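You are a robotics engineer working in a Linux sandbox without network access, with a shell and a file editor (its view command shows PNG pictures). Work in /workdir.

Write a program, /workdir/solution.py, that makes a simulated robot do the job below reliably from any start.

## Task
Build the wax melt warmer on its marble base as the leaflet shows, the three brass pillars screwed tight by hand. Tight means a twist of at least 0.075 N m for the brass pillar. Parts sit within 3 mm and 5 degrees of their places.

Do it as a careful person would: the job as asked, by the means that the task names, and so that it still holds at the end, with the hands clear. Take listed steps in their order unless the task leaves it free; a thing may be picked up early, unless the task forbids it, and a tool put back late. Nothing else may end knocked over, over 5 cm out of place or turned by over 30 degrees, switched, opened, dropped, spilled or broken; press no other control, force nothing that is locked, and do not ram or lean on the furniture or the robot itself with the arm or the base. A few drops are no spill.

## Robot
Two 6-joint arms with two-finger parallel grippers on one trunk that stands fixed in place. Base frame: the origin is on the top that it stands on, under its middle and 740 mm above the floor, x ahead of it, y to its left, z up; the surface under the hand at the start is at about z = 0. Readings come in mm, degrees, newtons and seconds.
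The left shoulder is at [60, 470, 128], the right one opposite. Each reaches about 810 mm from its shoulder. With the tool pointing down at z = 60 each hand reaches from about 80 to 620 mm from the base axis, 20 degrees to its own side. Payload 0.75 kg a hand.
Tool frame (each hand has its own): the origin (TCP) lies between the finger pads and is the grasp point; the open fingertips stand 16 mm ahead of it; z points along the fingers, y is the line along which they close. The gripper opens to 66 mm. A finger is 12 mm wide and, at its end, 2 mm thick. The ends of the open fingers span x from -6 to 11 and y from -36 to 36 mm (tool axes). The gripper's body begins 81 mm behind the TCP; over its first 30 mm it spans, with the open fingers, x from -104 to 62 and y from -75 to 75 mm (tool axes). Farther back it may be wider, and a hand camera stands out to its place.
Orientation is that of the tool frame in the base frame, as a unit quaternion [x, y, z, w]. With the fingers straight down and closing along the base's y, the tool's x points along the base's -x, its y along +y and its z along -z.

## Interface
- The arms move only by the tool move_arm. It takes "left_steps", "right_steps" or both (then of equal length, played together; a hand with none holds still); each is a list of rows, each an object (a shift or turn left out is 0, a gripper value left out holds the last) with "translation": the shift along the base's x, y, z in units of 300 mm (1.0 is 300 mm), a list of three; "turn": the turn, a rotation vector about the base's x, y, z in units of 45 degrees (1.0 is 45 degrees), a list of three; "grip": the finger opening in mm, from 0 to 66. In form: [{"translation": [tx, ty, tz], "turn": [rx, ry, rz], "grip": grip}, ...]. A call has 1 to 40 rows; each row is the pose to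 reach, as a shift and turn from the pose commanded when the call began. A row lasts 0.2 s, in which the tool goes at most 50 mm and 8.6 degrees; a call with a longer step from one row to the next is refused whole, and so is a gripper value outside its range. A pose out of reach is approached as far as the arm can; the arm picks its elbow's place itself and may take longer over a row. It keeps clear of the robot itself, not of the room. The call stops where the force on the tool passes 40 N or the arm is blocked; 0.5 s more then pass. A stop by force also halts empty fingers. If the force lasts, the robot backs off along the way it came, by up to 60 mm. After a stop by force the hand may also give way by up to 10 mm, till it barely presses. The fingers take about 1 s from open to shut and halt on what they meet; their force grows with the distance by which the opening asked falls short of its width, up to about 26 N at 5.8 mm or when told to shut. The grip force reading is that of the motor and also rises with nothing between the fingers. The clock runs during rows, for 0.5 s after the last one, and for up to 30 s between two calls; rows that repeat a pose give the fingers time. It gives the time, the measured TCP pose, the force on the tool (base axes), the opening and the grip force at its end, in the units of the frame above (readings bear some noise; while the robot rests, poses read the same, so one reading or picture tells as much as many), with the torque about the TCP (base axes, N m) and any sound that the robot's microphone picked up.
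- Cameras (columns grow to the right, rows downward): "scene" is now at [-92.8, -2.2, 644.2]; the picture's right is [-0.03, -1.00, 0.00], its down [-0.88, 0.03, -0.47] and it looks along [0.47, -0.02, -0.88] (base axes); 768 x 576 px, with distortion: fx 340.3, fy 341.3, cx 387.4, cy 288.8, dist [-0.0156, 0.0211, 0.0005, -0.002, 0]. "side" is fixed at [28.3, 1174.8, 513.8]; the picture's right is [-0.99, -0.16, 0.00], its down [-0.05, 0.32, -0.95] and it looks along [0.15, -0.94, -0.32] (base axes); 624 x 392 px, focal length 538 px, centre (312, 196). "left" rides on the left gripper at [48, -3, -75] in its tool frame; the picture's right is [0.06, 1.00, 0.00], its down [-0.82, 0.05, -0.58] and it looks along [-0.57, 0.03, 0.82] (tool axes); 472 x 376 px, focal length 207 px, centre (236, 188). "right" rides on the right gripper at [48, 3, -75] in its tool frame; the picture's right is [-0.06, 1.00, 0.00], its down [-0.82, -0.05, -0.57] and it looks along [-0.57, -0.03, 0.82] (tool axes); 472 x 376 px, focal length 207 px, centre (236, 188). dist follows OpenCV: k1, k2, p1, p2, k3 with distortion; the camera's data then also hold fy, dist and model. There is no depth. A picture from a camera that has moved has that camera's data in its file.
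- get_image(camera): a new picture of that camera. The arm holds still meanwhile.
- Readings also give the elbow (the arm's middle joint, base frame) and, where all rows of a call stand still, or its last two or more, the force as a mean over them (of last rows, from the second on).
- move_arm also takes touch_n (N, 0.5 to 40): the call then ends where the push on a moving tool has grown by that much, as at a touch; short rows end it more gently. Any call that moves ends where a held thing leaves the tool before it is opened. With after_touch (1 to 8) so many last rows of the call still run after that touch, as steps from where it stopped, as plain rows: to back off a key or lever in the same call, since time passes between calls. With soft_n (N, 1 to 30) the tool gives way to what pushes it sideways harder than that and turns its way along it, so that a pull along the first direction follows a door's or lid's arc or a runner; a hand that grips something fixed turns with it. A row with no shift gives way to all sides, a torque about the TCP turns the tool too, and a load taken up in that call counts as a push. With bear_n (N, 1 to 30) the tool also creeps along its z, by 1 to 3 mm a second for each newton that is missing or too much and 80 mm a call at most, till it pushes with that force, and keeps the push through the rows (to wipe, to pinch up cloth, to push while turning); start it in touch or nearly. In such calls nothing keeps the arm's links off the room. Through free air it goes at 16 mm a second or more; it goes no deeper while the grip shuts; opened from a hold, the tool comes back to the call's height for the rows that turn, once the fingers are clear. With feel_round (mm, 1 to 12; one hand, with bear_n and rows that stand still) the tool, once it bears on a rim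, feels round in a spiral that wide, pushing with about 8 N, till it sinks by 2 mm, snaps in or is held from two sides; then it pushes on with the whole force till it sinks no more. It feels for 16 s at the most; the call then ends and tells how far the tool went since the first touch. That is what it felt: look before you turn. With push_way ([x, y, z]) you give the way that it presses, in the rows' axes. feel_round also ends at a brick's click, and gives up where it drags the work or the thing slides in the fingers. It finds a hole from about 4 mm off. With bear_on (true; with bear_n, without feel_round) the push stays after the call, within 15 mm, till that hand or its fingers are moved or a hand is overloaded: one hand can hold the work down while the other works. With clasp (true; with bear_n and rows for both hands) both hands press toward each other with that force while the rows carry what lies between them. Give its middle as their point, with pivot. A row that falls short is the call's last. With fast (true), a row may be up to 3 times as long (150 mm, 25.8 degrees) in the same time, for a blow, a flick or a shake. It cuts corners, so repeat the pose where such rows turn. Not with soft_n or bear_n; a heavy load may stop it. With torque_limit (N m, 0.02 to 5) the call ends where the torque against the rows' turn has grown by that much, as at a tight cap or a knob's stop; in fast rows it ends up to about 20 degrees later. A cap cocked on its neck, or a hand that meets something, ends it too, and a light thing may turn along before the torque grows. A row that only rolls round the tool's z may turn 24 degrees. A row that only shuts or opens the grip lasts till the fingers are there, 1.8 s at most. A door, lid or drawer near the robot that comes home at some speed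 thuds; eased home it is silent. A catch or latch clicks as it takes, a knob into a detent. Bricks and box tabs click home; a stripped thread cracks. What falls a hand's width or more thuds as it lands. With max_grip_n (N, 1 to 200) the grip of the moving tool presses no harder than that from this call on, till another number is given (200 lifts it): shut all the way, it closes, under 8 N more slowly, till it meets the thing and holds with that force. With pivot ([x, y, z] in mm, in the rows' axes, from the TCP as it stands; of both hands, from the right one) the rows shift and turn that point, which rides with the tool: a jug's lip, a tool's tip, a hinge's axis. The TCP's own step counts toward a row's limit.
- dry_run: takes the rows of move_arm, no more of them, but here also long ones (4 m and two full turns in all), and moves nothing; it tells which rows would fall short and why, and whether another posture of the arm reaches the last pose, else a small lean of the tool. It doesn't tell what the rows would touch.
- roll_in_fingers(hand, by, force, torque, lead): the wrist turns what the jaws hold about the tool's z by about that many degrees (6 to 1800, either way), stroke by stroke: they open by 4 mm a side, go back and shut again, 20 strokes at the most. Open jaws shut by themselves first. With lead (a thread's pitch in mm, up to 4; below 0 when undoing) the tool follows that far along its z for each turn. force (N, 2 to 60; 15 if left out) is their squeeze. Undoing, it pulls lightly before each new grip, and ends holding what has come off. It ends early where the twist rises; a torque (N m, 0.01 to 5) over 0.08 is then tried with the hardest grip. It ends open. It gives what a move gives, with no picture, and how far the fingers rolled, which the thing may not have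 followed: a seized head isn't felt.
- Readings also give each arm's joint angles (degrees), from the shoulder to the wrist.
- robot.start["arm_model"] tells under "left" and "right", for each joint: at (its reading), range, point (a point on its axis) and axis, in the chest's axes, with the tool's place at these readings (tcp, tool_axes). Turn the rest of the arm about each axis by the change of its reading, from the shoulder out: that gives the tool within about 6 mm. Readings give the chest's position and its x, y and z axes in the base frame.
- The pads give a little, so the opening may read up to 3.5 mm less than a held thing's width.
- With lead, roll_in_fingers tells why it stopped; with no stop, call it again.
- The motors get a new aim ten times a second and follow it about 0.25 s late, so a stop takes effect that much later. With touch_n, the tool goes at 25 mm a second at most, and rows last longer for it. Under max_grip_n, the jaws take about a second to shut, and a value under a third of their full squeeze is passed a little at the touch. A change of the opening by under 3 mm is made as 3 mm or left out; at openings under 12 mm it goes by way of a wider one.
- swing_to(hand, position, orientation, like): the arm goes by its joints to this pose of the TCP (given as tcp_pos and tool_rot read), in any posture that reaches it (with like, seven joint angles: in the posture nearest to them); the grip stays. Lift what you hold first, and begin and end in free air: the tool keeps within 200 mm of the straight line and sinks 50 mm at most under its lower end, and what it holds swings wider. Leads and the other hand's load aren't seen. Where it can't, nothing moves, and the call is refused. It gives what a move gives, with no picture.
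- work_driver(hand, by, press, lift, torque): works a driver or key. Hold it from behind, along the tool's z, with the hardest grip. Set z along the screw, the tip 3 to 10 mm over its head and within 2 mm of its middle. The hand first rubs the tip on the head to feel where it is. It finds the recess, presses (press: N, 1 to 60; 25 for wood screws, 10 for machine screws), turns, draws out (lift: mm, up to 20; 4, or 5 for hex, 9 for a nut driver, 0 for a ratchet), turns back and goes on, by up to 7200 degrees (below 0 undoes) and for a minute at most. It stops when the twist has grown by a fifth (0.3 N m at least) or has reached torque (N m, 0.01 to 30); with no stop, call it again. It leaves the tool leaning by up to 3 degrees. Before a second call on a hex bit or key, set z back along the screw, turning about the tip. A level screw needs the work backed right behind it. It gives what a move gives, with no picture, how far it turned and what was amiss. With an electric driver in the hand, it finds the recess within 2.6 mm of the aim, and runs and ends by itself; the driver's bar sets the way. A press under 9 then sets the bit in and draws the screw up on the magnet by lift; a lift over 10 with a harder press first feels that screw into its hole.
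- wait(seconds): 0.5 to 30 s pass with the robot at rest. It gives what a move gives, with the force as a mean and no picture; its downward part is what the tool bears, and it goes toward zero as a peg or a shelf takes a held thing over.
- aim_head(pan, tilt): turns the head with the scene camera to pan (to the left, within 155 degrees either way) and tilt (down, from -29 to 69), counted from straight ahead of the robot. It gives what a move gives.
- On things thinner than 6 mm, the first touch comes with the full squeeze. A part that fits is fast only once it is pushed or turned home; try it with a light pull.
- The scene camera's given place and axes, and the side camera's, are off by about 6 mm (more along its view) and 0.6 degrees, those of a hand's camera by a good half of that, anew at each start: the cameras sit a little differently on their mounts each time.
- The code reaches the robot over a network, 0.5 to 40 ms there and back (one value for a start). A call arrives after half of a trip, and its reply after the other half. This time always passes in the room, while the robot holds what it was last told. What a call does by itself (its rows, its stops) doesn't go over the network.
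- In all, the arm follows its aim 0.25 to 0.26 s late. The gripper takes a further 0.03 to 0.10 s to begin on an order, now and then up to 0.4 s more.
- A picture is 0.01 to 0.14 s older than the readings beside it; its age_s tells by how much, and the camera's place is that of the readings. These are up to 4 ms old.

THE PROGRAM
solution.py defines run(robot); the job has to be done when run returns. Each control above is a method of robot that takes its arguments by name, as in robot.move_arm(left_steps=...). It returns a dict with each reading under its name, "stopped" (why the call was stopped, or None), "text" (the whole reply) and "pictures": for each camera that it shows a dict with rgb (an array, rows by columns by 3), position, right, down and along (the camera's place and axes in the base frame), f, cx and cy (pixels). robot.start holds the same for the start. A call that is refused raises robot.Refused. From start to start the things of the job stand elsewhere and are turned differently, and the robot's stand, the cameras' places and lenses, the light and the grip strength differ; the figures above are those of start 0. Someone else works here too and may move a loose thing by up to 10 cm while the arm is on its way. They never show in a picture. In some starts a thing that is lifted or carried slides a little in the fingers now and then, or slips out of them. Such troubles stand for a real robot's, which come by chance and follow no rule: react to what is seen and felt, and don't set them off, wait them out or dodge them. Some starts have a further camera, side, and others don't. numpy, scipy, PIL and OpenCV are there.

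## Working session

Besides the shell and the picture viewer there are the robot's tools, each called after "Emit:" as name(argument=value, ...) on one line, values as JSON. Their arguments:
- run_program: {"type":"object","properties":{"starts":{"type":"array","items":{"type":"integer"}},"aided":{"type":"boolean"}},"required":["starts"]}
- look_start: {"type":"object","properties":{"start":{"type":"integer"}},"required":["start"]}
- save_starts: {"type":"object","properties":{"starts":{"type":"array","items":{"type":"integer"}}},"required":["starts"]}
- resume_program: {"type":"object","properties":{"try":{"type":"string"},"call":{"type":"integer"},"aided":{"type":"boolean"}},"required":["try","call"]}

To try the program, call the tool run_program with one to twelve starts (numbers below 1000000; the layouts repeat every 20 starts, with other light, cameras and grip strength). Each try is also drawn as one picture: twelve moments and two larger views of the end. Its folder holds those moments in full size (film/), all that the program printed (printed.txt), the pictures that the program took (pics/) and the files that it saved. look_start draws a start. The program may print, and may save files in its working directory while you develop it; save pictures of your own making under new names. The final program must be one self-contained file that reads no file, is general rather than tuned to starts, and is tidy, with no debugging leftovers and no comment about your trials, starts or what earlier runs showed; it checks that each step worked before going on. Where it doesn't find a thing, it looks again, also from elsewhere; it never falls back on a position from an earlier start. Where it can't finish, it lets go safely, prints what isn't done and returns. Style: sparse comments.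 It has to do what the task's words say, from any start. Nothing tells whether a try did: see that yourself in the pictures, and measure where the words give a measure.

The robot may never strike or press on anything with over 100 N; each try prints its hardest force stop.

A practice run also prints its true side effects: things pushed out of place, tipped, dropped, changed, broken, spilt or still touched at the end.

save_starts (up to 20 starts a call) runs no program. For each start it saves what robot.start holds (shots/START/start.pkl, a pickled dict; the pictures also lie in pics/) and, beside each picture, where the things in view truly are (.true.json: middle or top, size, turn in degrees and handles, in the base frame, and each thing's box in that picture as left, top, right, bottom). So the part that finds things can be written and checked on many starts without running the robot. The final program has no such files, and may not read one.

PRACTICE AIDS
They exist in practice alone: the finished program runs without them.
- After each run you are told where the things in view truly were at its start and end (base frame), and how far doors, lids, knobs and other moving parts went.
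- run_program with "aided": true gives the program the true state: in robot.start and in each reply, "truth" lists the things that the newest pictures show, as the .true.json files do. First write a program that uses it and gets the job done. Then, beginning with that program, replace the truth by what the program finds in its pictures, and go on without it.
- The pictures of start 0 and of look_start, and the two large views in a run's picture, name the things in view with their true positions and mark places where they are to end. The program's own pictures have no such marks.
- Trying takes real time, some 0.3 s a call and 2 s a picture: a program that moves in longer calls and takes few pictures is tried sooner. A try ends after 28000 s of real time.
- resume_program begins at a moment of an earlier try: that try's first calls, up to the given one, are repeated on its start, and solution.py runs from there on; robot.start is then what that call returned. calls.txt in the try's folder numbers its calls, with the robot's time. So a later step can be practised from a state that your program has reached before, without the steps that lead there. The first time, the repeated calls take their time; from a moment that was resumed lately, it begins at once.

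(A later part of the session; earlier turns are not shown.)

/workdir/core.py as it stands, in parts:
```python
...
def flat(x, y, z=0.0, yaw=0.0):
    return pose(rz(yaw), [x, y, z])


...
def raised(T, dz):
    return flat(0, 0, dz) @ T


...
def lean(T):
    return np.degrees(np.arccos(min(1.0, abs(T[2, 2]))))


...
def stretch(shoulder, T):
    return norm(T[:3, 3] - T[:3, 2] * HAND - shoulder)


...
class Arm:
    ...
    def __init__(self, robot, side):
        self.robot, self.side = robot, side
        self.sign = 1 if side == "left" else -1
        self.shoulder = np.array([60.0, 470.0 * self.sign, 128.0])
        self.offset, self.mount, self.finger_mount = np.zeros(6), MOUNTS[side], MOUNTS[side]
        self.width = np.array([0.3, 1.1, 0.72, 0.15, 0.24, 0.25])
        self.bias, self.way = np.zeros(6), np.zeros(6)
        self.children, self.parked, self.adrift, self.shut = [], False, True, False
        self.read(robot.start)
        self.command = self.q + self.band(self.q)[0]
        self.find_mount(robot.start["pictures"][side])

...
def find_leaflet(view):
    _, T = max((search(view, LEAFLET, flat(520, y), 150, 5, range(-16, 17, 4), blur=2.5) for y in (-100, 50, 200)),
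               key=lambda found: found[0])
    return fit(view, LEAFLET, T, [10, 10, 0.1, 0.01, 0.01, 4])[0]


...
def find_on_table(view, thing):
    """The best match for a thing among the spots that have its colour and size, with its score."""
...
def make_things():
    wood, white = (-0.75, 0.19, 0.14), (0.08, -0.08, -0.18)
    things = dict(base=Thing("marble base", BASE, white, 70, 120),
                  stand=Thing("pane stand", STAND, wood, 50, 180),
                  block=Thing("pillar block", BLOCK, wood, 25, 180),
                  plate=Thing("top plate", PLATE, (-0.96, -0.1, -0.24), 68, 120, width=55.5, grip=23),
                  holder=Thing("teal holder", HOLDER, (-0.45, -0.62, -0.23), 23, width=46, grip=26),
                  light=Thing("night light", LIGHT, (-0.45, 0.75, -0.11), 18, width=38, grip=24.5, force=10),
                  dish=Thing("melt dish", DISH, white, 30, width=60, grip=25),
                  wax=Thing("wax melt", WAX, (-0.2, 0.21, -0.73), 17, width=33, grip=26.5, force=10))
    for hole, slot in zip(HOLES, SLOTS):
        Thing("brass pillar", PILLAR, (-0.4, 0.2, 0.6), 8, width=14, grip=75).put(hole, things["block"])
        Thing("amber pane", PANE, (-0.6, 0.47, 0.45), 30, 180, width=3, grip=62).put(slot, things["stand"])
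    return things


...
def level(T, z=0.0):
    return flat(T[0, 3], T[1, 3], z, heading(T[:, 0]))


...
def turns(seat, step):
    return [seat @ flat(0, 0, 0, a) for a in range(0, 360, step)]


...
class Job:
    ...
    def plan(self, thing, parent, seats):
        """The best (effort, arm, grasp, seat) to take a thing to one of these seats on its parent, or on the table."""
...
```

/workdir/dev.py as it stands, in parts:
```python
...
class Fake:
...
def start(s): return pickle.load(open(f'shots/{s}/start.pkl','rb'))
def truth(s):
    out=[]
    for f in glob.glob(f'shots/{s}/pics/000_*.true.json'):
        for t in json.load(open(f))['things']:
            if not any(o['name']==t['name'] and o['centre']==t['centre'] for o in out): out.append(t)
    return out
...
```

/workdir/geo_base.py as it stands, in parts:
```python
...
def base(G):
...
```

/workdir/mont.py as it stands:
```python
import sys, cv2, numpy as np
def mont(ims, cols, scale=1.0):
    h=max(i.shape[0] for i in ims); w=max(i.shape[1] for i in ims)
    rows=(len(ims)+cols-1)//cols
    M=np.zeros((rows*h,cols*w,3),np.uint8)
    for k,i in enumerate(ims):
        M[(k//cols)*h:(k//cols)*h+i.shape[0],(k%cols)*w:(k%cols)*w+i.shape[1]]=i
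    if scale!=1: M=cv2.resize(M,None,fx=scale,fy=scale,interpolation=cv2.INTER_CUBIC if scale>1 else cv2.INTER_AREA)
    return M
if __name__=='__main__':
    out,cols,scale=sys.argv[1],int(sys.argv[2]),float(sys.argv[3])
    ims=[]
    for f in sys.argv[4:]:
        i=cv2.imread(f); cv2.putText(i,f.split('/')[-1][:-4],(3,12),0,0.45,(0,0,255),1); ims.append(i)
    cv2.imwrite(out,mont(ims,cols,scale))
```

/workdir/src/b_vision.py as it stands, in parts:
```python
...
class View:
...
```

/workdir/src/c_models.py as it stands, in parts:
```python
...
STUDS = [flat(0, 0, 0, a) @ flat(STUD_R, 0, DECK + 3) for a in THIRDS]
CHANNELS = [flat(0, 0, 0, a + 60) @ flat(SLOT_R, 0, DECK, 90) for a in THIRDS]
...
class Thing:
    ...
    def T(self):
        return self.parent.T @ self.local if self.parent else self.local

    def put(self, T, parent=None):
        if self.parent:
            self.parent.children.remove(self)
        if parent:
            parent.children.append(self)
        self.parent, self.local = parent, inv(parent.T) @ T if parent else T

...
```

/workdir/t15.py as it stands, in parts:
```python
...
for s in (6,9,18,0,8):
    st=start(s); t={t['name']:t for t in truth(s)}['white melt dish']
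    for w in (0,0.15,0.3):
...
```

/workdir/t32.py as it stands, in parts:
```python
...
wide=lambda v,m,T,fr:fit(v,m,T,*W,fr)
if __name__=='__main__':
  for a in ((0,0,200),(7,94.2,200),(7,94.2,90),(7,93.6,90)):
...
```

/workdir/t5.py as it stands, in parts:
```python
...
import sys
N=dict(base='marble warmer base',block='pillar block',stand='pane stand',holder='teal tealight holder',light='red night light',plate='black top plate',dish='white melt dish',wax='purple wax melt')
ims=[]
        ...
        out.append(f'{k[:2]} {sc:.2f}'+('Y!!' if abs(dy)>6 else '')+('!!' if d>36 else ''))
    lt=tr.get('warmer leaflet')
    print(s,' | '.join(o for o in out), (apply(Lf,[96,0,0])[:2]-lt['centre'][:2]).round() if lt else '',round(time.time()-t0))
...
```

```bash
cd /workdir && cat > t8.py <<'EOF'
from dev import *
import sys
NAMES={'marble warmer base':'base','pane stand':'stand','pillar block':'block','black top plate':'plate','teal tealight holder':'holder','red night light':'light','white melt dish':'dish','purple wax melt':'wax'}
def truejob(s):
    J=Job(Fake(start(s)))
    for t in truth(s):
        n=NAMES.get(t['name'])
        if n: J.things[n].put(flat(t['centre'][0]+3,t['centre'][1],0,t['yaw']+(0 if n in('stand','block') else 90)))
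        if t['name']=='warmer leaflet': J.leaflet=flat(*t['centre'][:2],0,t['yaw']+90)@flat(-98,0)
    if J.leaflet is None: J.leaflet=find_leaflet(View(start(s)['pictures']['scene']))
    for n,t in J.things.items():
        if not t.T[:3,3].any():
            v=View(start(s)['pictures']['scene']); v.solids=J.fixed; sc,T=find_on_table(v,t); t.put(level(T))
    return J
def f(r,t,par):
    if not r[1]: return '---'
    return '%s%2.0f(%.0f,%.0f)'%(r[1].side[0],lean(r[2]),stretch(r[1].shoulder,t.T@r[2])-500,stretch(r[1].shoulder,raised(par.T@r[3]@r[2],16))-500)
if __name__=='__main__':
  for s in range(int(sys.argv[1]),int(sys.argv[2])):
    J=truejob(s); T=J.things; out=[]; t0=time.time()
    for n,par,z in (('holder','base',18),('light','holder',19)):
        out.append(n[0]+':'+f(J.plan(T[n],T[par],turns(flat(0,0,z),15)),T[n],T[par])); T[n].put(T[par].T@flat(0,0,z),T[par])
    out.append('| P')
    for S in STUDS:
        r=min(((J.plan(p,J.base,turns(S,15)),p) for p in T['block'].children),key=lambda r:r[0][0])
        out.append(f(r[0],r[1],J.base)); r[1].put(J.base.T@raised(S,-3),J.base)
    out.append('| G')
    for S in CHANNELS:
        r=min(((J.plan(p,J.base,turns(S,180)),p) for p in T['stand'].children),key=lambda r:r[0][0])
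        out.append(f(r[0],r[1],J.base)); r[1].put(J.base.T@S,J.base)
    out.append('|')
    for n,par,z,st in (('plate','base',113,120),('dish','plate',11,15),('wax','dish',11,15)):
        out.append(n[0]+':'+f(J.plan(T[n],T[par],turns(flat(0,0,z),st)),T[n],T[par])); T[n].put(T[par].T@flat(0,0,z),T[par])
    print('%2d'%s,' '.join(out),'%.0fs'%(time.time()-t0))
EOF
(OMP_NUM_THREADS=1 python t8.py 0 10 > /tmp/a.txt &  OMP_NUM_THREADS=1 python t8.py 10 20 > /tmp/b.txt; wait); cat /tmp/a.txt /tmp/b.txt
```

```text
 0 h:l 0(-259,71) l:r 0(-18,36) | P r 0(-17,67) r 8(-113,55) r 0(-53,-5) | G l 8(-90,40) l 8(-71,35) --- | p:r 0(-244,61) d:r 0(-30,67) w:l15(-225,58) 1s
 1 h:l 0(-192,-28) l:l 0(-173,-22) | P l 8(56,-5) l15(64,-113) r22(66,51) | G l 8(-168,-55) l 8(-127,-60) l 8(-84,15) | p:r38(-99,59) d:l 0(67,12) w:l 0(16,18) 1s
 2 h:l15(-312,71) l:l15(-88,75) | P r 0(-44,6) r 8(-121,67) r 0(-72,41) | G r14(74,-1) l 8(-61,86) l14(-40,86) | p:r 0(-220,60) d:r 0(-41,66) w:l30(-145,54) 1s
 3 h:l 0(-149,49) l:l 0(-117,53) | P l30(47,-90) r 0(-6,77) r22(-113,61) | G l 8(-142,11) l 8(-109,80) l 8(-73,29) | p:r22(-279,64) d:r22(-202,67) w:l 8(-177,61) 1s
 4 h:l 0(-89,31) l:l 0(-330,35) | P l22(64,6) l30(61,-111) r22(5,56) | G l 8(-157,5) l 8(-118,-6) l 8(-77,69) | p:r38(-158,64) d:l 0(-68,66) w:l 0(-11,71) 1s
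 5 h:l 0(-280,10) l:l 0(-13,15) | P r15(-55,54) r15(-24,61) r 0(64,30) | G l 8(-150,-23) l 8(-131,-20) l 8(-106,54) | p:r 8(-165,69) d:r 8(-57,74) w:l 0(-46,52) 1s
 6 h:l 0(-303,-31) l:l 0(-313,-26) | P l 0(46,14) l 0(64,-66) l 8(59,-13) | G l 8(-170,-62) l 8(-125,-62) l 8(-79,15) | p:l22(73,-72) d:r38(-31,71) w:l 0(-150,14) 1s
 7 h:l 0(-234,61) l:l 0(40,66) | P r 0(31,74) r30(-98,56) r15(4,55) | G l 8(-166,88) l 8(-128,23) l 8(-87,45) | p:l15(-37,38) d:r22(-216,54) w:l 8(-65,73) 1s
 8 h:l 0(-229,-23) l:l 8(70,-46) | P l 8(52,3) l 8(71,-83) r 8(-8,53) | G l 8(-215,-49) l 8(-184,-57) l 8(-149,18) | p:r22(-175,69) d:r22(-72,71) w:l 0(-85,22) 1s
 9 h:l 0(-83,52) l:l 0(-226,56) | P l22(57,5) r22(-86,53) r 0(20,71) | G l 8(-136,15) l 8(-105,25) l 8(-70,90) | p:r22(-286,59) d:r22(-59,61) w:l 8(-58,64) 1s
10 h:l 0(-275,-5) l:l 0(-1,0) | P l15(51,-14) l22(40,-117) r 0(41,64) | G l 8(-184,-37) l 8(-179,-35) l 8(-166,40) | p:r15(-150,78) d:r22(-51,58) w:l 0(-48,39) 1s
11 h:l 8(14,52) l:l 8(-320,57) | P r30(-129,69) r22(-66,73) r 8(21,57) | G l 8(-159,46) l 8(-123,48) --- | p:l22(54,31) d:r22(-123,76) w:l15(-59,67) 1s
12 h:l 8(-92,6) l:l 0(-101,39) | P l30(56,-28) r30(-47,70) r15(47,49) | G l 8(-167,3) l 8(-131,1) l 8(-92,79) | p:r30(-265,60) d:r30(-105,65) w:l 0(-58,75) 1s
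13 h:l 8(-83,58) l:l 8(-177,62) | P r 0(-14,-5) r 8(-120,58) r 0(-54,47) | G r20(73,-37) l 8(-51,48) l 8(-18,67) | p:r 0(-225,56) d:r 0(-100,61) w:l15(-121,72) 1s
14 h:r 0(14,39) l:l 8(-225,49) | P r 8(-153,55) r 8(-133,55) r 0(-80,1) | G l 8(-98,39) l 8(-58,40) --- | p:r 0(-195,68) d:l38(75,-29) w:l15(-249,59) 1s
15 h:l22(-125,59) l:r 8(60,-4) | P r 0(24,73) r 0(-16,52) r 0(-54,-15) | G l14(-118,83) l14(-78,86) r20(82,-49) | p:r 0(-292,50) d:r 0(-191,55) w:l30(-109,66) 1s
16 h:l 0(-315,14) l:l 0(-32,19) | P l 8(59,-36) l15(49,-28) l15(63,27) | G l 8(-117,-21) l 8(-76,36) l 8(-33,5) | p:l38(49,-65) d:r38(-108,62) w:l 0(-73,56) 1s
17 h:l 0(-64,11) l:l 0(-211,16) | P l15(65,-3) r15(-80,75) r 0(4,49) | G l 8(-164,-23) l 8(-155,-18) l 8(-140,53) | p:r15(-228,63) d:r15(-90,68) w:l 0(-17,53) 1s
18 h:l 8(-203,61) l:l 8(18,65) | P l30(38,38) l30(60,-53) r 8(14,60) | G l 8(-152,65) l 8(-109,50) --- | p:r22(-222,76) d:r30(-1,52) w:l15(-79,74) 1s
19 h:l 0(-233,0) l:l 0(-27,5) | P l 8(66,29) l15(59,-84) r 8(17,74) | G l 8(-143,-23) l 8(-108,-36) l 8(-70,37) | p:r30(-230,59) d:r30(-71,64) w:l 0(-157,43) 1s
```

Emit:
run_program(starts=[25,28,32,21,24,36])

```text
start 25: the program ran to its end; ended at 705 s after 390 calls; force stops 0; side effects: none; picture: runs/025_start25/film.png
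truly, at the start (base frame, mm): marble warmer base middle [280.0, 33.0, 15.0], turned -88.0 degrees; teal tealight holder middle [244.0, 417.0, 13.0], turned 80.0 degrees; red night light middle [506.0, 315.0, 11.0], turned -78.0 degrees; amber pane middle [230.0, 172.0, 48.0], turned -79.0 degrees; amber pane middle [279.0, 181.0, 48.0], turned -79.0 degrees; amber pane middle [328.0, 191.0, 48.0], turned -79.0 degrees; black top plate middle [306.0, -227.0, 9.0], turned 107.0 degrees; white melt dish middle [444.0, -222.0, 11.0], turned 105.0 degrees; purple wax melt middle [415.0, 212.0, 10.0], turned -27.0 degrees; brass pillar middle [341.0, -93.0, 59.0], turned -88.0 degrees; brass pillar middle [391.0, -92.0, 59.0], turned -88.0 degrees; brass pillar middle [441.0, -90.0, 59.0], turned -88.0 degrees; pillar block middle [391.0, -92.0, 11.0], turned -88.0 degrees; pane stand middle [279.0, 181.0, 12.0], turned -79.0 degrees; medium mould tube middle [323.0, -380.0, 40.0], turned -90.0 degrees; slim mould tube middle [418.0, -380.0, 50.0], turned -90.0 degrees
truly, at the end (base frame, mm): marble warmer base middle [270.0, 24.0, 15.0], turned -98.0 degrees; teal tealight holder middle [270.0, 23.0, 31.0], turned 27.0 degrees; red night light middle [270.0, 23.0, 48.0], turned -131.0 degrees; amber pane middle [284.0, -13.0, 56.0], turned 22.0 degrees; amber pane middle [231.0, 29.0, 56.0], turned -97.0 degrees; amber pane middle [293.0, 55.0, 56.0], turned -38.0 degrees; black top plate middle [270.0, 23.0, 122.0], turned 142.0 degrees; white melt dish middle [269.0, 22.0, 135.0], turned 142.0 degrees; purple wax melt middle [269.0, 22.0, 145.0], turned -65.0 degrees; brass pillar middle [248.0, 75.0, 71.0], turned -67.0 degrees; brass pillar middle [325.0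, 16.0, 71.0], turned -127.0 degrees; brass pillar middle [235.0, -21.0, 71.0], turned -67.0 degrees; medium mould tube middle [323.0, -380.0, 40.0], turned -90.0 degrees; red mould foot middle [323.0, -470.0, 10.0], turned -90.0 degrees; wide mould tube middle [228.0, -380.0, 31.0], turned -90.0 degrees; yellow mould foot middle [228.0, -470.0, 10.0], turned -90.0 degrees
  SLID t543 c305 f87 amber pane [ 2.2 -0.1  4.  -0.   0.5  0.1]
  SLID t545 c307 f90 amber pane [-0.3  0.  -4.5 -0.  -0.1  0.1]
hol lig pil pil pil pan pan pan pla dis mel [1082, 1136, 1090]

start 28: the program ran to its end; ended at 748 s after 415 calls; force stops 0; side effects: none; picture: runs/025_start28/film.png
truly, at the start (base frame, mm): marble warmer base middle [297.0, 82.0, 15.0], turned -100.0 degrees; teal tealight holder middle [277.0, 348.0, 13.0], turned -77.0 degrees; red night light middle [421.0, 7.0, 11.0], turned 119.0 degrees; amber pane middle [207.0, 248.0, 48.0], turned -93.0 degrees; amber pane middle [257.0, 246.0, 48.0], turned -93.0 degrees; amber pane middle [307.0, 244.0, 48.0], turned -93.0 degrees; black top plate middle [349.0, -219.0, 9.0], turned -92.0 degrees; white melt dish middle [484.0, -217.0, 11.0], turned -123.0 degrees; purple wax melt middle [396.0, 256.0, 10.0], turned 9.0 degrees; brass pillar middle [235.0, -56.0, 59.0], turned -93.0 degrees; brass pillar middle [285.0, -58.0, 59.0], turned -93.0 degrees; brass pillar middle [335.0, -61.0, 59.0], turned -93.0 degrees; pillar block middle [285.0, -58.0, 11.0], turned -93.0 degrees; pane stand middle [257.0, 246.0, 12.0], turned -93.0 degrees; medium mould tube middle [323.0, -330.0, 40.0], turned -90.0 degrees; slim mould tube middle [418.0, -330.0, 50.0], turned -90.0 degrees
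truly, at the end (base frame, mm): marble warmer base middle [298.0, 93.0, 15.0], turned -103.0 degrees; teal tealight holder middle [298.0, 93.0, 31.0], turned -59.0 degrees; red night light middle [298.0, 93.0, 48.0], turned 107.0 degrees; amber pane middle [309.0, 57.0, 56.0], turned 17.0 degrees; amber pane middle [258.0, 102.0, 56.0], turned -103.0 degrees; amber pane middle [324.0, 120.0, 56.0], turned -43.0 degrees; black top plate middle [297.0, 93.0, 122.0], turned -103.0 degrees; white melt dish middle [298.0, 94.0, 135.0], turned -92.0 degrees; purple wax melt middle [299.0, 94.0, 145.0], turned -19.0 degrees; brass pillar middle [282.0, 146.0, 71.0], turned -105.0 degrees; brass pillar middle [353.0, 80.0, 71.0], turned -88.0 degrees; brass pillar middle [260.0, 52.0, 71.0], turned -88.0 degrees; red mould foot middle [323.0, -420.0, 10.0], turned -90.0 degrees; yellow mould foot middle [228.0, -420.0, 10.0], turned -90.0 degrees; medium mould tube middle [323.0, -330.0, 40.0], turned -90.0 degrees; wide mould tube middle [228.0, -330.0, 31.0], turned -90.0 degrees
hol lig pil pil pil pan pan pan pla pla pla pla pla dis mel [1117, 1122, 1107]

start 32: the program ran to its end; ended at 834 s after 464 calls; force stops 0; side effects: none; picture: runs/025_start32/film.png
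truly, at the start (base frame, mm): marble warmer base middle [379.0, 67.0, 15.0], turned -83.0 degrees; teal tealight holder middle [147.0, 64.0, 13.0], turned 41.0 degrees; red night light middle [416.0, 330.0, 11.0], turned -72.0 degrees; amber pane middle [268.0, 230.0, 48.0], turned -94.0 degrees; amber pane middle [318.0, 227.0, 48.0], turned -94.0 degrees; amber pane middle [368.0, 224.0, 48.0], turned -94.0 degrees; black top plate middle [242.0, -212.0, 9.0], turned 176.0 degrees; white melt dish middle [445.0, -171.0, 11.0], turned 11.0 degrees; purple wax melt middle [484.0, 430.0, 10.0], turned 105.0 degrees; brass pillar middle [377.0, -89.0, 59.0], turned -79.0 degrees; brass pillar middle [426.0, -79.0, 59.0], turned -79.0 degrees; brass pillar middle [475.0, -69.0, 59.0], turned -79.0 degrees; pane stand middle [318.0, 227.0, 12.0], turned -94.0 degrees; pillar block middle [426.0, -79.0, 11.0], turned -79.0 degrees; medium mould tube middle [373.0, -330.0, 40.0], turned -90.0 degrees; wide mould tube middle [278.0, -330.0, 31.0], turned -90.0 degrees
truly, at the end (base frame, mm): marble warmer base middle [377.0, 81.0, 15.0], turned -88.0 degrees; teal tealight holder middle [377.0, 81.0, 31.0], turned 87.0 degrees; red night light middle [378.0, 80.0, 48.0], turned -131.0 degrees; amber pane middle [398.0, 47.0, 56.0], turned 32.0 degrees; amber pane middle [339.0, 79.0, 56.0], turned -88.0 degrees; amber pane middle [396.0, 115.0, 56.0], turned -28.0 degrees; black top plate middle [377.0, 80.0, 122.0], turned 152.0 degrees; white melt dish middle [377.0, 81.0, 135.0], turned 28.0 degrees; purple wax melt middle [377.0, 81.0, 145.0], turned 61.0 degrees; brass pillar middle [433.0, 83.0, 71.0], turned -73.0 degrees; brass pillar middle [348.0,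 128.0, 71.0], turned -72.0 degrees; brass pillar middle [351.0, 31.0, 71.0], turned -73.0 degrees; yellow mould foot middle [278.0, -420.0, 10.0], turned -90.0 degrees; red mould foot middle [373.0, -420.0, 10.0], turned -90.0 degrees; wide mould tube middle [278.0, -330.0, 31.0], turned -90.0 degrees; medium mould tube middle [373.0, -330.0, 40.0], turned -90.0 degrees
  SLID t418 c229 f68 brass pillar [ 5.7  0.4 -4.  -0.3  3.9  0.1]
  SLID t426 c235 f70 brass pillar [ 4.6  0.5 -1.9 -0.3  4.1  0.1]
  SLID t442 c248 f76 brass pillar [ 3.2  0.3 -1.6 -0.2  2.9  0.1]
  SLID t447 c252 f78 brass pillar [ 4.   0.  -2.6  0.1  4.1 -0. ]
  SLID t453 c256 f80 brass pillar [ 4.5 -0.2 -1.5  0.4  2.3 -0.2]
  TROUBLE t661 c373 f121 the top plate has moved 66.0 [ 240.5 -218.    55.7]
  TROUBLE t672 c377 f123 the top plate has moved 66.0 [ 237.3 -214.2   56.4]
  TROUBLE t682 c381 f125 the top plate is not where it was 66.0 [ 241.4 -216.1   56.2]
  FOUND top plate [ 182.8 -202.1    0. ] None
  SLID t741 c412 f136 top plate [ 0.4 -0.8 -1.2  1.6  2.  -0.6]
hol lig pil pil pil pil pil pil pil pil pan pan pan pla pla pla dis mel [1086, 1088, 1085]

start 21: the program ran to its end; ended at 669 s after 360 calls; force stops 0; side effects: none; picture: runs/025_start21/film.png
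truly, at the start (base frame, mm): marble warmer base middle [342.0, 120.0, 15.0], turned -88.0 degrees; teal tealight holder middle [336.0, 390.0, 13.0], turned -98.0 degrees; red night light middle [228.0, 211.0, 11.0], turned 175.0 degrees; amber pane middle [306.0, 280.0, 48.0], turned -95.0 degrees; amber pane middle [356.0, 275.0, 48.0], turned -95.0 degrees; amber pane middle [406.0, 271.0, 48.0], turned -95.0 degrees; black top plate middle [402.0, -145.0, 9.0], turned 56.0 degrees; white melt dish middle [484.0, 114.0, 11.0], turned 124.0 degrees; purple wax melt middle [489.0, 210.0, 10.0], turned -167.0 degrees; brass pillar middle [376.0, 8.0, 59.0], turned -98.0 degrees; brass pillar middle [425.0, 1.0, 59.0], turned -98.0 degrees; brass pillar middle [475.0, -6.0, 59.0], turned -98.0 degrees; pane stand middle [356.0, 275.0, 12.0], turned -95.0 degrees; pillar block middle [425.0, 1.0, 11.0], turned -98.0 degrees; medium mould tube middle [373.0, -280.0, 40.0], turned -90.0 degrees; wide mould tube middle [278.0, -280.0, 31.0], turned -90.0 degrees
truly, at the end (base frame, mm): marble warmer base middle [343.0, 127.0, 15.0], turned -88.0 degrees; teal tealight holder middle [344.0, 127.0, 31.0], turned -96.0 degrees; red night light middle [344.0, 126.0, 48.0], turned 148.0 degrees; amber pane middle [364.0, 94.0, 56.0], turned 32.0 degrees; amber pane middle [304.0, 125.0, 56.0], turned -88.0 degrees; amber pane middle [361.0, 160.0, 56.0], turned -28.0 degrees; black top plate middle [402.0, -145.0, 9.0], turned 56.0 degrees; white melt dish middle [484.0, 114.0, 11.0], turned 124.0 degrees; purple wax melt middle [489.0, 210.0, 10.0], turned -167.0 degrees; brass pillar middle [317.0, 77.0, 71.0], turned -103.0 degrees; brass pillar middle [399.0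, 129.0, 71.0], turned -104.0 degrees; brass pillar middle [314.0, 174.0, 71.0], turned -101.0 degrees; yellow mould foot middle [278.0, -370.0, 10.0], turned -90.0 degrees; red mould foot middle [373.0, -370.0, 10.0], turned -90.0 degrees; wide mould tube middle [278.0, -280.0, 31.0], turned -90.0 degrees; medium mould tube middle [373.0, -280.0, 40.0], turned -90.0 degrees
  TROUBLE t141 c64 f30 the brass pillar has moved 32.0 [374.    4.9 152. ]
  TROUBLE t535 c307 f104 the top plate has moved 65.9 [ 398.4 -153.2   55.2]
  TROUBLE t545 c311 f106 the top plate has moved 65.9 [ 394.2 -151.3   53.5]
  TROUBLE t555 c315 f108 the top plate has moved 65.9 [ 395.  -154.2   52.6]
  TROUBLE t565 c319 f110 the top plate has moved 65.9 [ 397.7 -151.5   56.3]
  TROUBLE t575 c323 f112 the top plate has moved 65.9 [ 397.8 -153.8   54.4]
  TROUBLE t584 c327 f114 the top plate has moved 65.9 [ 393.6 -154.2   51.9]
  TROUBLE t594 c331 f116 the top plate has moved 65.9 [ 394.9 -153.    54. ]
  TROUBLE t604 c335 f118 the top plate has moved 65.9 [ 394.5 -152.7   53. ]
  TROUBLE t614 c339 f120 the top plate has moved 65.9 [ 397.1 -151.1   54.5]
  TROUBLE t624 c343 f122 the top plate has moved 65.9 [ 392.8 -153.    52.7]
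  TROUBLE t633 c347 f124 the top plate has moved 65.9 [ 396.9 -153.    54.6]
  TROUBLE t643 c351 f126 the top plate has moved 65.9 [ 393.9 -153.8   52.4]
  TROUBLE t653 c355 f128 the top plate has moved 65.9 [ 396.6 -151.5   55. ]
  TROUBLE t663 c359 f130 the top plate has moved 65.9 [ 394.8 -151.6   53.1]
FAILURE the top plate on the pins the top plate has moved
hol lig pil pil pil pan pan pan [1090, 1078, 1103]

start 24: the program ran to its end; ended at 187 s after 89 calls; force stops 0; side effects: none; picture: runs/025_start24/film.png
truly, at the start (base frame, mm): marble warmer base middle [403.0, 93.0, 15.0], turned -92.0 degrees; teal tealight holder middle [440.0, 366.0, 13.0], turned 49.0 degrees; red night light middle [133.0, 355.0, 11.0], turned -93.0 degrees; amber pane middle [296.0, 247.0, 48.0], turned -95.0 degrees; amber pane middle [346.0, 242.0, 48.0], turned -95.0 degrees; amber pane middle [395.0, 238.0, 48.0], turned -95.0 degrees; black top plate middle [359.0, -193.0, 9.0], turned -178.0 degrees; white melt dish middle [238.0, 92.0, 11.0], turned 15.0 degrees; purple wax melt middle [513.0, 330.0, 10.0], turned -10.0 degrees; brass pillar middle [358.0, -75.0, 59.0], turned -91.0 degrees; brass pillar middle [408.0, -76.0, 59.0], turned -91.0 degrees; brass pillar middle [458.0, -77.0, 59.0], turned -91.0 degrees; pane stand middle [346.0, 242.0, 12.0], turned -95.0 degrees; pillar block middle [408.0, -76.0, 11.0], turned -91.0 degrees; medium mould tube middle [373.0, -330.0, 40.0], turned -90.0 degrees; wide mould tube middle [278.0, -330.0, 31.0], turned -90.0 degrees
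truly, at the end (base frame, mm): marble warmer base middle [403.0, 93.0, 15.0], turned -92.0 degrees; teal tealight holder middle [403.0, 93.0, 31.0], turned 18.0 degrees; red night light middle [133.0, 355.0, 11.0], turned -93.0 degrees; amber pane middle [296.0, 247.0, 48.0], turned -95.0 degrees; amber pane middle [346.0, 242.0, 48.0], turned -95.0 degrees; amber pane middle [395.0, 238.0, 48.0], turned -95.0 degrees; black top plate middle [359.0, -193.0, 9.0], turned -178.0 degrees; white melt dish middle [238.0, 92.0, 11.0], turned 15.0 degrees; purple wax melt middle [513.0, 330.0, 10.0], turned -10.0 degrees; brass pillar middle [358.0, -75.0, 59.0], turned -91.0 degrees; brass pillar middle [408.0, -76.0, 59.0], turned -91.0 degrees; brass pillar middle [458.0, -77.0, 59.0], turned -91.0 degrees; yellow mould foot middle [278.0, -420.0, 10.0], turned -90.0 degrees; red mould foot middle [373.0, -420.0, 10.0], turned -90.0 degrees; wide mould tube middle [278.0, -330.0, 31.0], turned -90.0 degrees; medium mould tube middle [373.0, -330.0, 40.0], turned -90.0 degrees
  TROUBLE t116 c47 f19 out of reach 57.0 [138.3 355.9  99.7]
  TROUBLE t121 c50 f19 out of reach 57.0 [136.6 357.   99.5]
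  TROUBLE t126 c53 f19 out of reach 57.0 [137.9 357.3  99.7]
  TROUBLE t131 c56 f19 out of reach 57.0 [137.3 356.3  99.9]
  TROUBLE t136 c59 f19 out of reach 57.0 [137.5 357.8  99.2]
  TROUBLE t141 c62 f19 out of reach 57.0 [136.9 356.2 100. ]
  TROUBLE t146 c65 f19 out of reach 57.0 [137.4 356.9  99.1]
  TROUBLE t151 c68 f19 out of reach 57.0 [137.1 356.6 100.2]
  TROUBLE t156 c71 f19 out of reach 57.0 [138.1 357.  100.2]
  TROUBLE t161 c74 f19 out of reach 57.0 [136.8 356.5  99.6]
  TROUBLE t166 c77 f19 out of reach 57.0 [137.5 356.7 100.1]
  TROUBLE t171 c80 f19 out of reach 57.0 [136.6 355.3  99.8]
  TROUBLE t176 c83 f19 out of reach 57.0 [138.5 355.8 100.1]
  TROUBLE t181 c86 f19 out of reach 57.0 [137.1 356.1  99.6]
FAILURE the night light in the holder out of reach
hol []

start 36: the program ran to its end; ended at 1099 s after 643 calls; force stops 0; side effects: none; picture: runs/025_start36/film.png
truly, at the start (base frame, mm): marble warmer base middle [382.0, 97.0, 15.0], turned 1.0 degrees; teal tealight holder middle [190.0, 392.0, 13.0], turned -64.0 degrees; red night light middle [512.0, 457.0, 11.0], turned -161.0 degrees; amber pane middle [368.0, 270.0, 48.0], turned -89.0 degrees; amber pane middle [418.0, 271.0, 48.0], turned -89.0 degrees; amber pane middle [468.0, 271.0, 48.0], turned -89.0 degrees; black top plate middle [200.0, -184.0, 9.0], turned -7.0 degrees; white melt dish middle [434.0, -125.0, 11.0], turned -73.0 degrees; purple wax melt middle [458.0, 372.0, 10.0], turned 146.0 degrees; brass pillar middle [236.0, -62.0, 59.0], turned -86.0 degrees; brass pillar middle [286.0, -59.0, 59.0], turned -86.0 degrees; brass pillar middle [335.0, -55.0, 59.0], turned -86.0 degrees; pillar block middle [286.0, -59.0, 11.0], turned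 -86.0 degrees; pane stand middle [418.0, 271.0, 12.0], turned -89.0 degrees; medium mould tube middle [373.0, -330.0, 40.0], turned -90.0 degrees; wide mould tube middle [278.0, -330.0, 31.0], turned -90.0 degrees
truly, at the end (base frame, mm): marble warmer base middle [385.0, 114.0, 15.0], turned 2.0 degrees; teal tealight holder middle [385.0, 114.0, 31.0], turned -77.0 degrees; red night light middle [385.0, 114.0, 48.0], turned 162.0 degrees; amber pane middle [350.0, 131.0, 56.0], turned -118.0 degrees; amber pane middle [386.0, 75.0, 56.0], turned 2.0 degrees; amber pane middle [418.0, 134.0, 56.0], turned -58.0 degrees; black top plate middle [384.0, 113.0, 122.0], turned 2.0 degrees; white melt dish middle [384.0, 113.0, 135.0], turned -41.0 degrees; purple wax melt middle [383.0, 113.0, 145.0], turned 118.0 degrees; brass pillar middle [434.0, 87.0, 71.0], turned -102.0 degrees; brass pillar middle [337.0, 84.0, 71.0], turned -104.0 degrees; brass pillar middle [383.0, 170.0, 71.0], turned -74.0 degrees; yellow mould foot middle [278.0, -420.0, 10.0], turned -90.0 degrees; red mould foot middle [373.0, -420.0, 10.0], turned -90.0 degrees; wide mould tube middle [278.0, -330.0, 31.0], turned -90.0 degrees; medium mould tube middle [373.0, -330.0, 40.0], turned -90.0 degrees
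  SLID t510 c288 f88 amber pane [ 2.5 -0.1  2.8  0.2  1.1 -0.4]
  TROUBLE t563 c315 f105 the top plate has moved 66.1 [ 203.  -190.8   55.9]
  TROUBLE t576 c319 f107 the top plate has moved 66.1 [ 206.4 -180.8   50.7]
  TROUBLE t653 c365 f125 the top plate does not go in 54.7 [386.  110.8 146.1]
  TROUBLE t706 c405 f141 the top plate does not go in 54.7 [385.5 111.6 143.3]
  SLID t745 c433 f155 top plate [ 3.1  0.   0.6  0.   1.5 -0.1]
  TROUBLE t759 c442 f157 the top plate does not go in 54.3 [389.6 108.7 144.1]
  SLID t774 c447 f161 top plate [ 4.  -0.5  3.4  0.3  1.6 -0.8]
  TROUBLE t783 c454 f163 the top plate needs another grasp 63.5 [162.6 201.7  59. ]
  TROUBLE t797 c458 f165 the top plate has moved 66.1 [165.7 202.5  55.9]
  TROUBLE t870 c503 f183 the top plate does not go in 54.7 [393.9 106.3 143.6]
  TROUBLE t918 c538 f199 the top plate does not go in 54.7 [392.4 106.4 143.9]
  TROUBLE t968 c575 f215 the top plate does not go in 54.7 [392.6 106.5 143.9]
  TROUBLE t984 c584 f220 the top plate needs another grasp 63.5 [201.4 118.7  58.9]
hol lig pil pil pil pan pan pan pla pla pla pla pla pla pla pla pla pla pla pla pla pla pla pla pla pla pla pla pla pla pla pla pla pla pla pla pla pla pla pla pla pla pla pla pla pla pla pla pla pla pla pla pla dis mel [1119, 1112, 1118]
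```

```bash
cd /workdir && grep -n -A14 "TROUBLE t116" runs/025_start24/log.txt | cut -c1-400; grep -n "pick" runs/025_start*/log.txt | cut -c1-150; sed -n '/CK 9/,$p' runs/025_start21/log.txt | grep fit | head -12
```

```text
27:  TROUBLE t116 c47 f19 out of reach 57.0 [138.3 355.9  99.7]
28-time: 116.5
29-left_tcp_pos: [139.1, 364.8, 101.6]
30-left_tool_rot: [0.255, 0.967, 0.029, -0.003]
31-left_ft_force: [-0.7, 0.4, 3.4]
32-left_wrist_torque: [0.09, 0.09, -0.01]
33-left_opening: 57.0
34-left_gripper_force: 0.2
35-left_joint angles: [56.6, -39.4, 0.0, 148.1, -2.4, 73.7, 27.7]
36-left_elbow: [-19.9, 590.0, 398.0]
37-left hand out of reach, approached as far as the arm can: row 25 (row 25: the arm would meet the robot's body; short by 22.0 mm and 0.0 degrees)
38-right_tcp_pos: [283.5, -488.5, 262.2]
39-right_tool_rot: [0.031, 0.999, 0.003, -0.017]
40-right_ft_force: [1.8, -0.1, 0.5]
41-right_wrist_torque: [0.02, -0.01, 0.01]
runs/025_start21/log.txt:14: pick t94 c36 f11 l teal holder tilt 0 open 45.0 [-1.   0.1 -0.7 -0.1  0.   0.1]
runs/025_start21/log.txt:28: pick t122 c51 f20 l night light tilt 0 open 37.1 [ 0.2  0.  -1.8 -0.  -0.   0.3]
runs/025_start21/log.txt:68: pick t152 c72 f31 l brass pillar tilt 8 open 13.0 [ 0.7  0.4  0.6 -0.3 -0.2  0.2]
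runs/025_start21/log.txt:98: pick t241 c132 f46 l brass pillar tilt 15 open 13.0 [-1.5 -0.3 -1.7  0.2 -0.9 -0. ]
runs/025_start21/log.txt:128: pick t336 c198 f61 l brass pillar tilt 22 open 13.0 [ 3.2  0.2  2.6 -0.2  0.4  0.1]
runs/025_start21/log.txt:158: pick t432 c259 f76 l amber pane tilt 8 open 1.8 [-0.6  0.5 -1.1 -0.5 -0.5 -0.2]
runs/025_start21/log.txt:172: pick t472 c277 f85 l amber pane tilt 8 open 1.8 [-0.5  0.4 -1.3 -0.4  0.2 -0.3]
runs/025_start21/log.txt:186: pick t502 c293 f94 l amber pane tilt 8 open 1.8 [-0.1  0.5  0.  -0.4  0.3  0.1]
runs/025_start24/log.txt:14: pick t94 c36 f11 l teal holder tilt 0 open 45.1 [-0.4 -0.  -2.1  0.1 -0.1 -0.3]
runs/025_start25/log.txt:15: pick t98 c40 f12 l teal holder tilt 0 open 45.1 [-0.  -0.   0.   0.   0.1  0.3]
runs/025_start25/log.txt:29: pick t129 c56 f21 l night light tilt 0 open 37.0 [-0.8  0.  -1.4 -0.   0.1  0. ]
runs/025_start25/log.txt:43: pick t164 c74 f30 r brass pillar tilt 15 open 12.9 [ 0.1  0.9 -1.3 -0.5 -0.3  0.6]
runs/025_start25/log.txt:74: pick t279 c146 f46 r brass pillar tilt 15 open 12.9 [ 0.3 -0.1 -0.7  0.1 -0.2  0. ]
runs/025_start25/log.txt:104: pick t382 c211 f61 r brass pillar tilt 0 open 12.9 [ 0.9 -0.5  0.6  0.4  0.2 -0.1]
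runs/025_start25/log.txt:134: pick t499 c285 f76 l amber pane tilt 8 open 1.9 [-1.2 -0.1 -0.3  0.1 -0.7  0.3]
runs/025_start25/log.txt:148: pick t537 c303 f85 l amber pane tilt 8 open 1.9 [ 0.2  0.2  0.5 -0.2  0.2  0.1]
runs/025_start25/log.txt:164: pick t570 c321 f94 l amber pane tilt 8 open 1.9 [ 0.4  0.5 -0.4 -0.4  0.2  0.1]
runs/025_start25/log.txt:179: pick t613 c341 f104 r top plate tilt 8 open 54.8 [ 0.8 -0.2 -0.4  0.5  0.3 -0.1]
runs/025_start25/log.txt:191: pick t644 c358 f111 r melt dish tilt 8 open 57.0 [ 1.1 -0.1  0.7  0.1  0.3 -0.1]
runs/025_start25/log.txt:205: pick t682 c377 f120 l wax melt tilt 0 open 31.8 [-0.1  0.1 -0.8 -0.2 -0.   0.3]
runs/025_start28/log.txt:15: pick t100 c38 f12 l teal holder tilt 0 open 45.0 [-0.7  0.1 -1.8 -0.2 -0.   0.1]
runs/025_start28/log.txt:29: pick t130 c54 f21 l night light tilt 8 open 37.1 [-0.9 -0.  -1.3 -0.  -0.2 -0.1]
runs/025_start28/log.txt:44: pick t166 c77 f31 l brass pillar tilt 8 open 13.0 [-0.4  0.1 -0.3 -0.1 -0.2 -0.1]
runs/025_start28/log.txt:74: pick t277 c147 f46 l brass pillar tilt 15 open 13.0 [-0.3 -0.  -0.6 -0.1 -0.1 -0.2]
runs/025_start28/log.txt:104: pick t386 c213 f61 r brass pillar tilt 8 open 13.0 [ 0.3  0.1 -0.1 -0.   0.2  0.3]
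runs/025_start28/log.txt:134: pick t502 c282 f76 l amber pane tilt 8 open 1.8 [ 0.2  0.1  0.3 -0.  -0.4  0.2]
runs/025_start28/log.txt:148: pick t541 c300 f85 l amber pane tilt 8 open 1.8 [-0.5  0.8 -0.7 -0.8  0.1 -0.2]
runs/025_start28/log.txt:165: pick t574 c318 f97 l amber pane tilt 8 open 1.8 [-0.6  0.5  0.3 -0.5  0.  -0.2]
runs/025_start28/log.txt:181: pick t622 c342 f108 r top plate tilt 22 open 55.4 [-0.2  0.1 -0.4 -0.1  0.   0.3]
runs/025_start28/log.txt:208: pick t683 c382 f124 r melt dish tilt 22 open 59.0 [ 0.6  0.   0.4 -0.1  0.1  0. ]
runs/025_start28/log.txt:224: pick t724 c403 f134 l wax melt tilt 0 open 31.7 [-2.7  0.  -2.1 -0.  -0.3 -0.2]
runs/025_start32/log.txt:15: pick t101 c38 f12 l teal holder tilt 8 open 45.1 [-0.2  0.9 -0.4 -1.9  0.9  0.5]
runs/025_start32/log.txt:30: pick t136 c56 f22 l night light tilt 0 open 37.2 [-0.3  0.  -0.7 -0.1 -0.  -0. ]
runs/025_start32/log.txt:45: pick t166 c75 f32 l brass pillar tilt 30 open 13.0 [-0.  -0.1 -1.2 -0.  -0.2 -0.2]
runs/025_start32/log.txt:75: pick t280 c146 f47 r brass pillar tilt 30 open 13.0 [-0.3 -0.7 -1.   0.4  0.1 -0.3]
runs/025_start32/log.txt:106: pick t404 c220 f63 r brass pillar tilt 15 open 13.0 [-0.4 -0.3  0.4  0.2  0.3  0.1]
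runs/025_start32/log.txt:168: pick t553 c322 f92 l amber pane tilt 8 open 1.8 [ 0.7  0.2 -0.4 -0.2 -0.3 -0.1]
runs/025_start32/log.txt:182: pick t591 c339 f101 l amber pane tilt 8 open 1.8 [ 0.2  0.2  0.6 -0.2  0.1 -0. ]
runs/025_start32/log.txt:196: pick t623 c356 f110 l amber pane tilt 8 open 1.8 [-0.1  0.4 -0.8 -0.4  0.5  0.1]
runs/025_start32/log.txt:292: pick t714 c396 f128 r top plate tilt 30 open 54.6 [ 0.7 -0.3  0.3  0.6  0.6 -0.2]
runs/025_start32/log.txt:314: pick t769 c430 f140 r melt dish tilt 30 open 59.0 [ 2.2 -0.3  1.2  0.8  0.2 -0. ]
runs/025_start32/log.txt:330: pick t809 c452 f150 l wax melt tilt 0 open 31.7 [ 0.6  0.  -1.1 -0.1  0.   0.1]
runs/025_start36/log.txt:15: pick t99 c39 f12 l teal holder tilt 0 open 44.8 [-0.  -0.  -0.5  0.1  0.2 -0. ]
runs/025_start36/log.txt:30: pick t131 c56 f22 l night light tilt 0 open 37.2 [-1.   0.  -2.5 -0.1 -0.3 -0.3]
runs/025_start36/log.txt:46: pick t165 c76 f32 l brass pillar tilt 15 open 12.9 [ 0.1  0.5 -0.7 -0.4  0.1  0.2]
runs/025_start36/log.txt:77: pick t275 c145 f47 l brass pillar tilt 15 open 12.9 [-0.1 -0.1 -0.3  0.1 -0.1  0.1]
runs/025_start36/log.txt:107: pick t370 c206 f62 l brass pillar tilt 15 open 12.9 [-0.2  0.  -2.  -0.  -0.4  0. ]
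runs/025_start36/log.txt:137: pick t468 c268 f77 l amber pane tilt 8 open 1.9 [-0.   0.3 -1.1 -0.3 -0.1 -0.1]
runs/025_start36/log.txt:151: pick t501 c286 f86 l amber pane tilt 8 open 1.9 [-0.1  0.5 -0.5 -0.4  0.3  0.3]
runs/025_start36/log.txt:166: pick t537 c302 f95 l amber pane tilt 8 open 1.9 [ 0.2  0.2 -1.8 -0.2  0.2  0. ]
runs/025_start36/log.txt:233: pick t599 c328 f109 l top plate tilt 38 open 54.7 [ 1.   0.  -0.  -0.2  0.4 -0.2]
runs/025_start36/log.txt:441: pick t818 c467 f167 l top plate tilt 0 open 55.1 [ 0.4  0.  -0.4 -0.1  0.2 -0. ]
runs/025_start36/log.txt:618: pick t1001 c593 f222 l top plate tilt 0 open 55.5 [ 0.3  0.  -0.3 -0.1  0.1 -0. ]
runs/025_start36/log.txt:632: pick t1039 c613 f230 r melt dish tilt 38 open 58.5 [ 0.4 -0.1 -0.8  0.1 -0.1 -0.2]
runs/025_start36/log.txt:648: pick t1077 c632 f240 l wax melt tilt 0 open 31.9 [-0.4  0.  -1.4 -0.   0.  -0.3]
      fit102 track sight marble base 0.92 315 [ 1.7 -0.8 -1.3 -0.2 -0.   4.2]
      fit103 track sight top plate 0.81 236 [ 0.4  1.  -2.4 -0.5  0.1  0.4]
      fit104 track sight marble base 0.90 337 [-2.2  0.2 -1.   0.1  0.  -3.4]
      fit105 track sight top plate 0.97 271 [ 2.  -0.2 -2.4  0.1  0.8  0.3]
      fit106 track sight marble base 0.89 331 [ 2.1 -0.2 -0.6 -0.1  0.1  3.5]
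      fit107 track sight top plate 0.86 246 [-0.2  1.1 -2.6 -0.6  0.2 -0.7]
      fit108 track sight marble base 0.87 412 [ 0.6  0.4  0.4 -0.5  0.1 -0.1]
      fit109 track sight top plate 0.96 273 [-0.8 -0.2 -1.4 -0.   0.2 -1.1]
      fit110 track sight marble base 0.93 329 [ 2.1 -0.8 -1.  -0.2 -0.1  4.1]
      fit111 track sight top plate 0.62 183 [-0.1 -0.  -1.3 -0.6  0.6  0.5]
      fit112 track sight marble base 0.92 340 [-2.1  0.8 -1.1  0.1 -0.1 -3.6]
      fit113 track sight top plate 0.98 277 [ 1.7  1.3 -2.6  0.2  0.9  1.6]
```

```bash
cd /workdir && cat t23.py; python t23.py 3 025_start21:103 025_start21:105 025_start21:107 025_start36:104 025_start36:106 025_start36:108 025_start32:120 025_start32:122 025_start32:124
```

```text
from dev import *
import sys
def marks(e,k=2,T=None,label=''):
    v=e['view']; T=e['T'] if T is None else T
    im=cv2.resize(v.rgb[...,::-1],None,fx=k,fy=k,interpolation=cv2.INTER_CUBIC); U=[]
    for p,P,n in outline(v,e['model'],T):
        uv=v.pixels(apply(T,P)); o,s=edges(v,p.tint,uv,n,np.full(len(P),2.0))
        for u,a,b in zip(uv,o,s):
            cv2.circle(im,tuple(((u+.5)*k-.5).round().astype(int).tolist()),1,(255,0,0) if b>0.03 and abs(a)<1.3 else (0,0,255),-1); U.append(u)
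    if U:
        U=np.array(U); a=(np.maximum((U.min(0)-15)*k,0)).astype(int); b=((U.max(0)+15)*k).astype(int); im=im[a[1]:b[1],a[0]:b[0]]
    im=np.ascontiguousarray(im[::-1,::-1]); cv2.putText(im,label+' %.2f'%e['share'],(3,12),0,0.45,(0,0,255),1); return im
if __name__=='__main__':
    ims=[]; C={}
    for a in sys.argv[2:]:
        r,i=a.split(':')
        if r not in C: C[r]=loadfits(r)
        ims.append(marks(C[r][int(i)],label=a[4:]))
    cv2.imwrite('v/a.png',mont(ims,int(sys.argv[1]),1))
```

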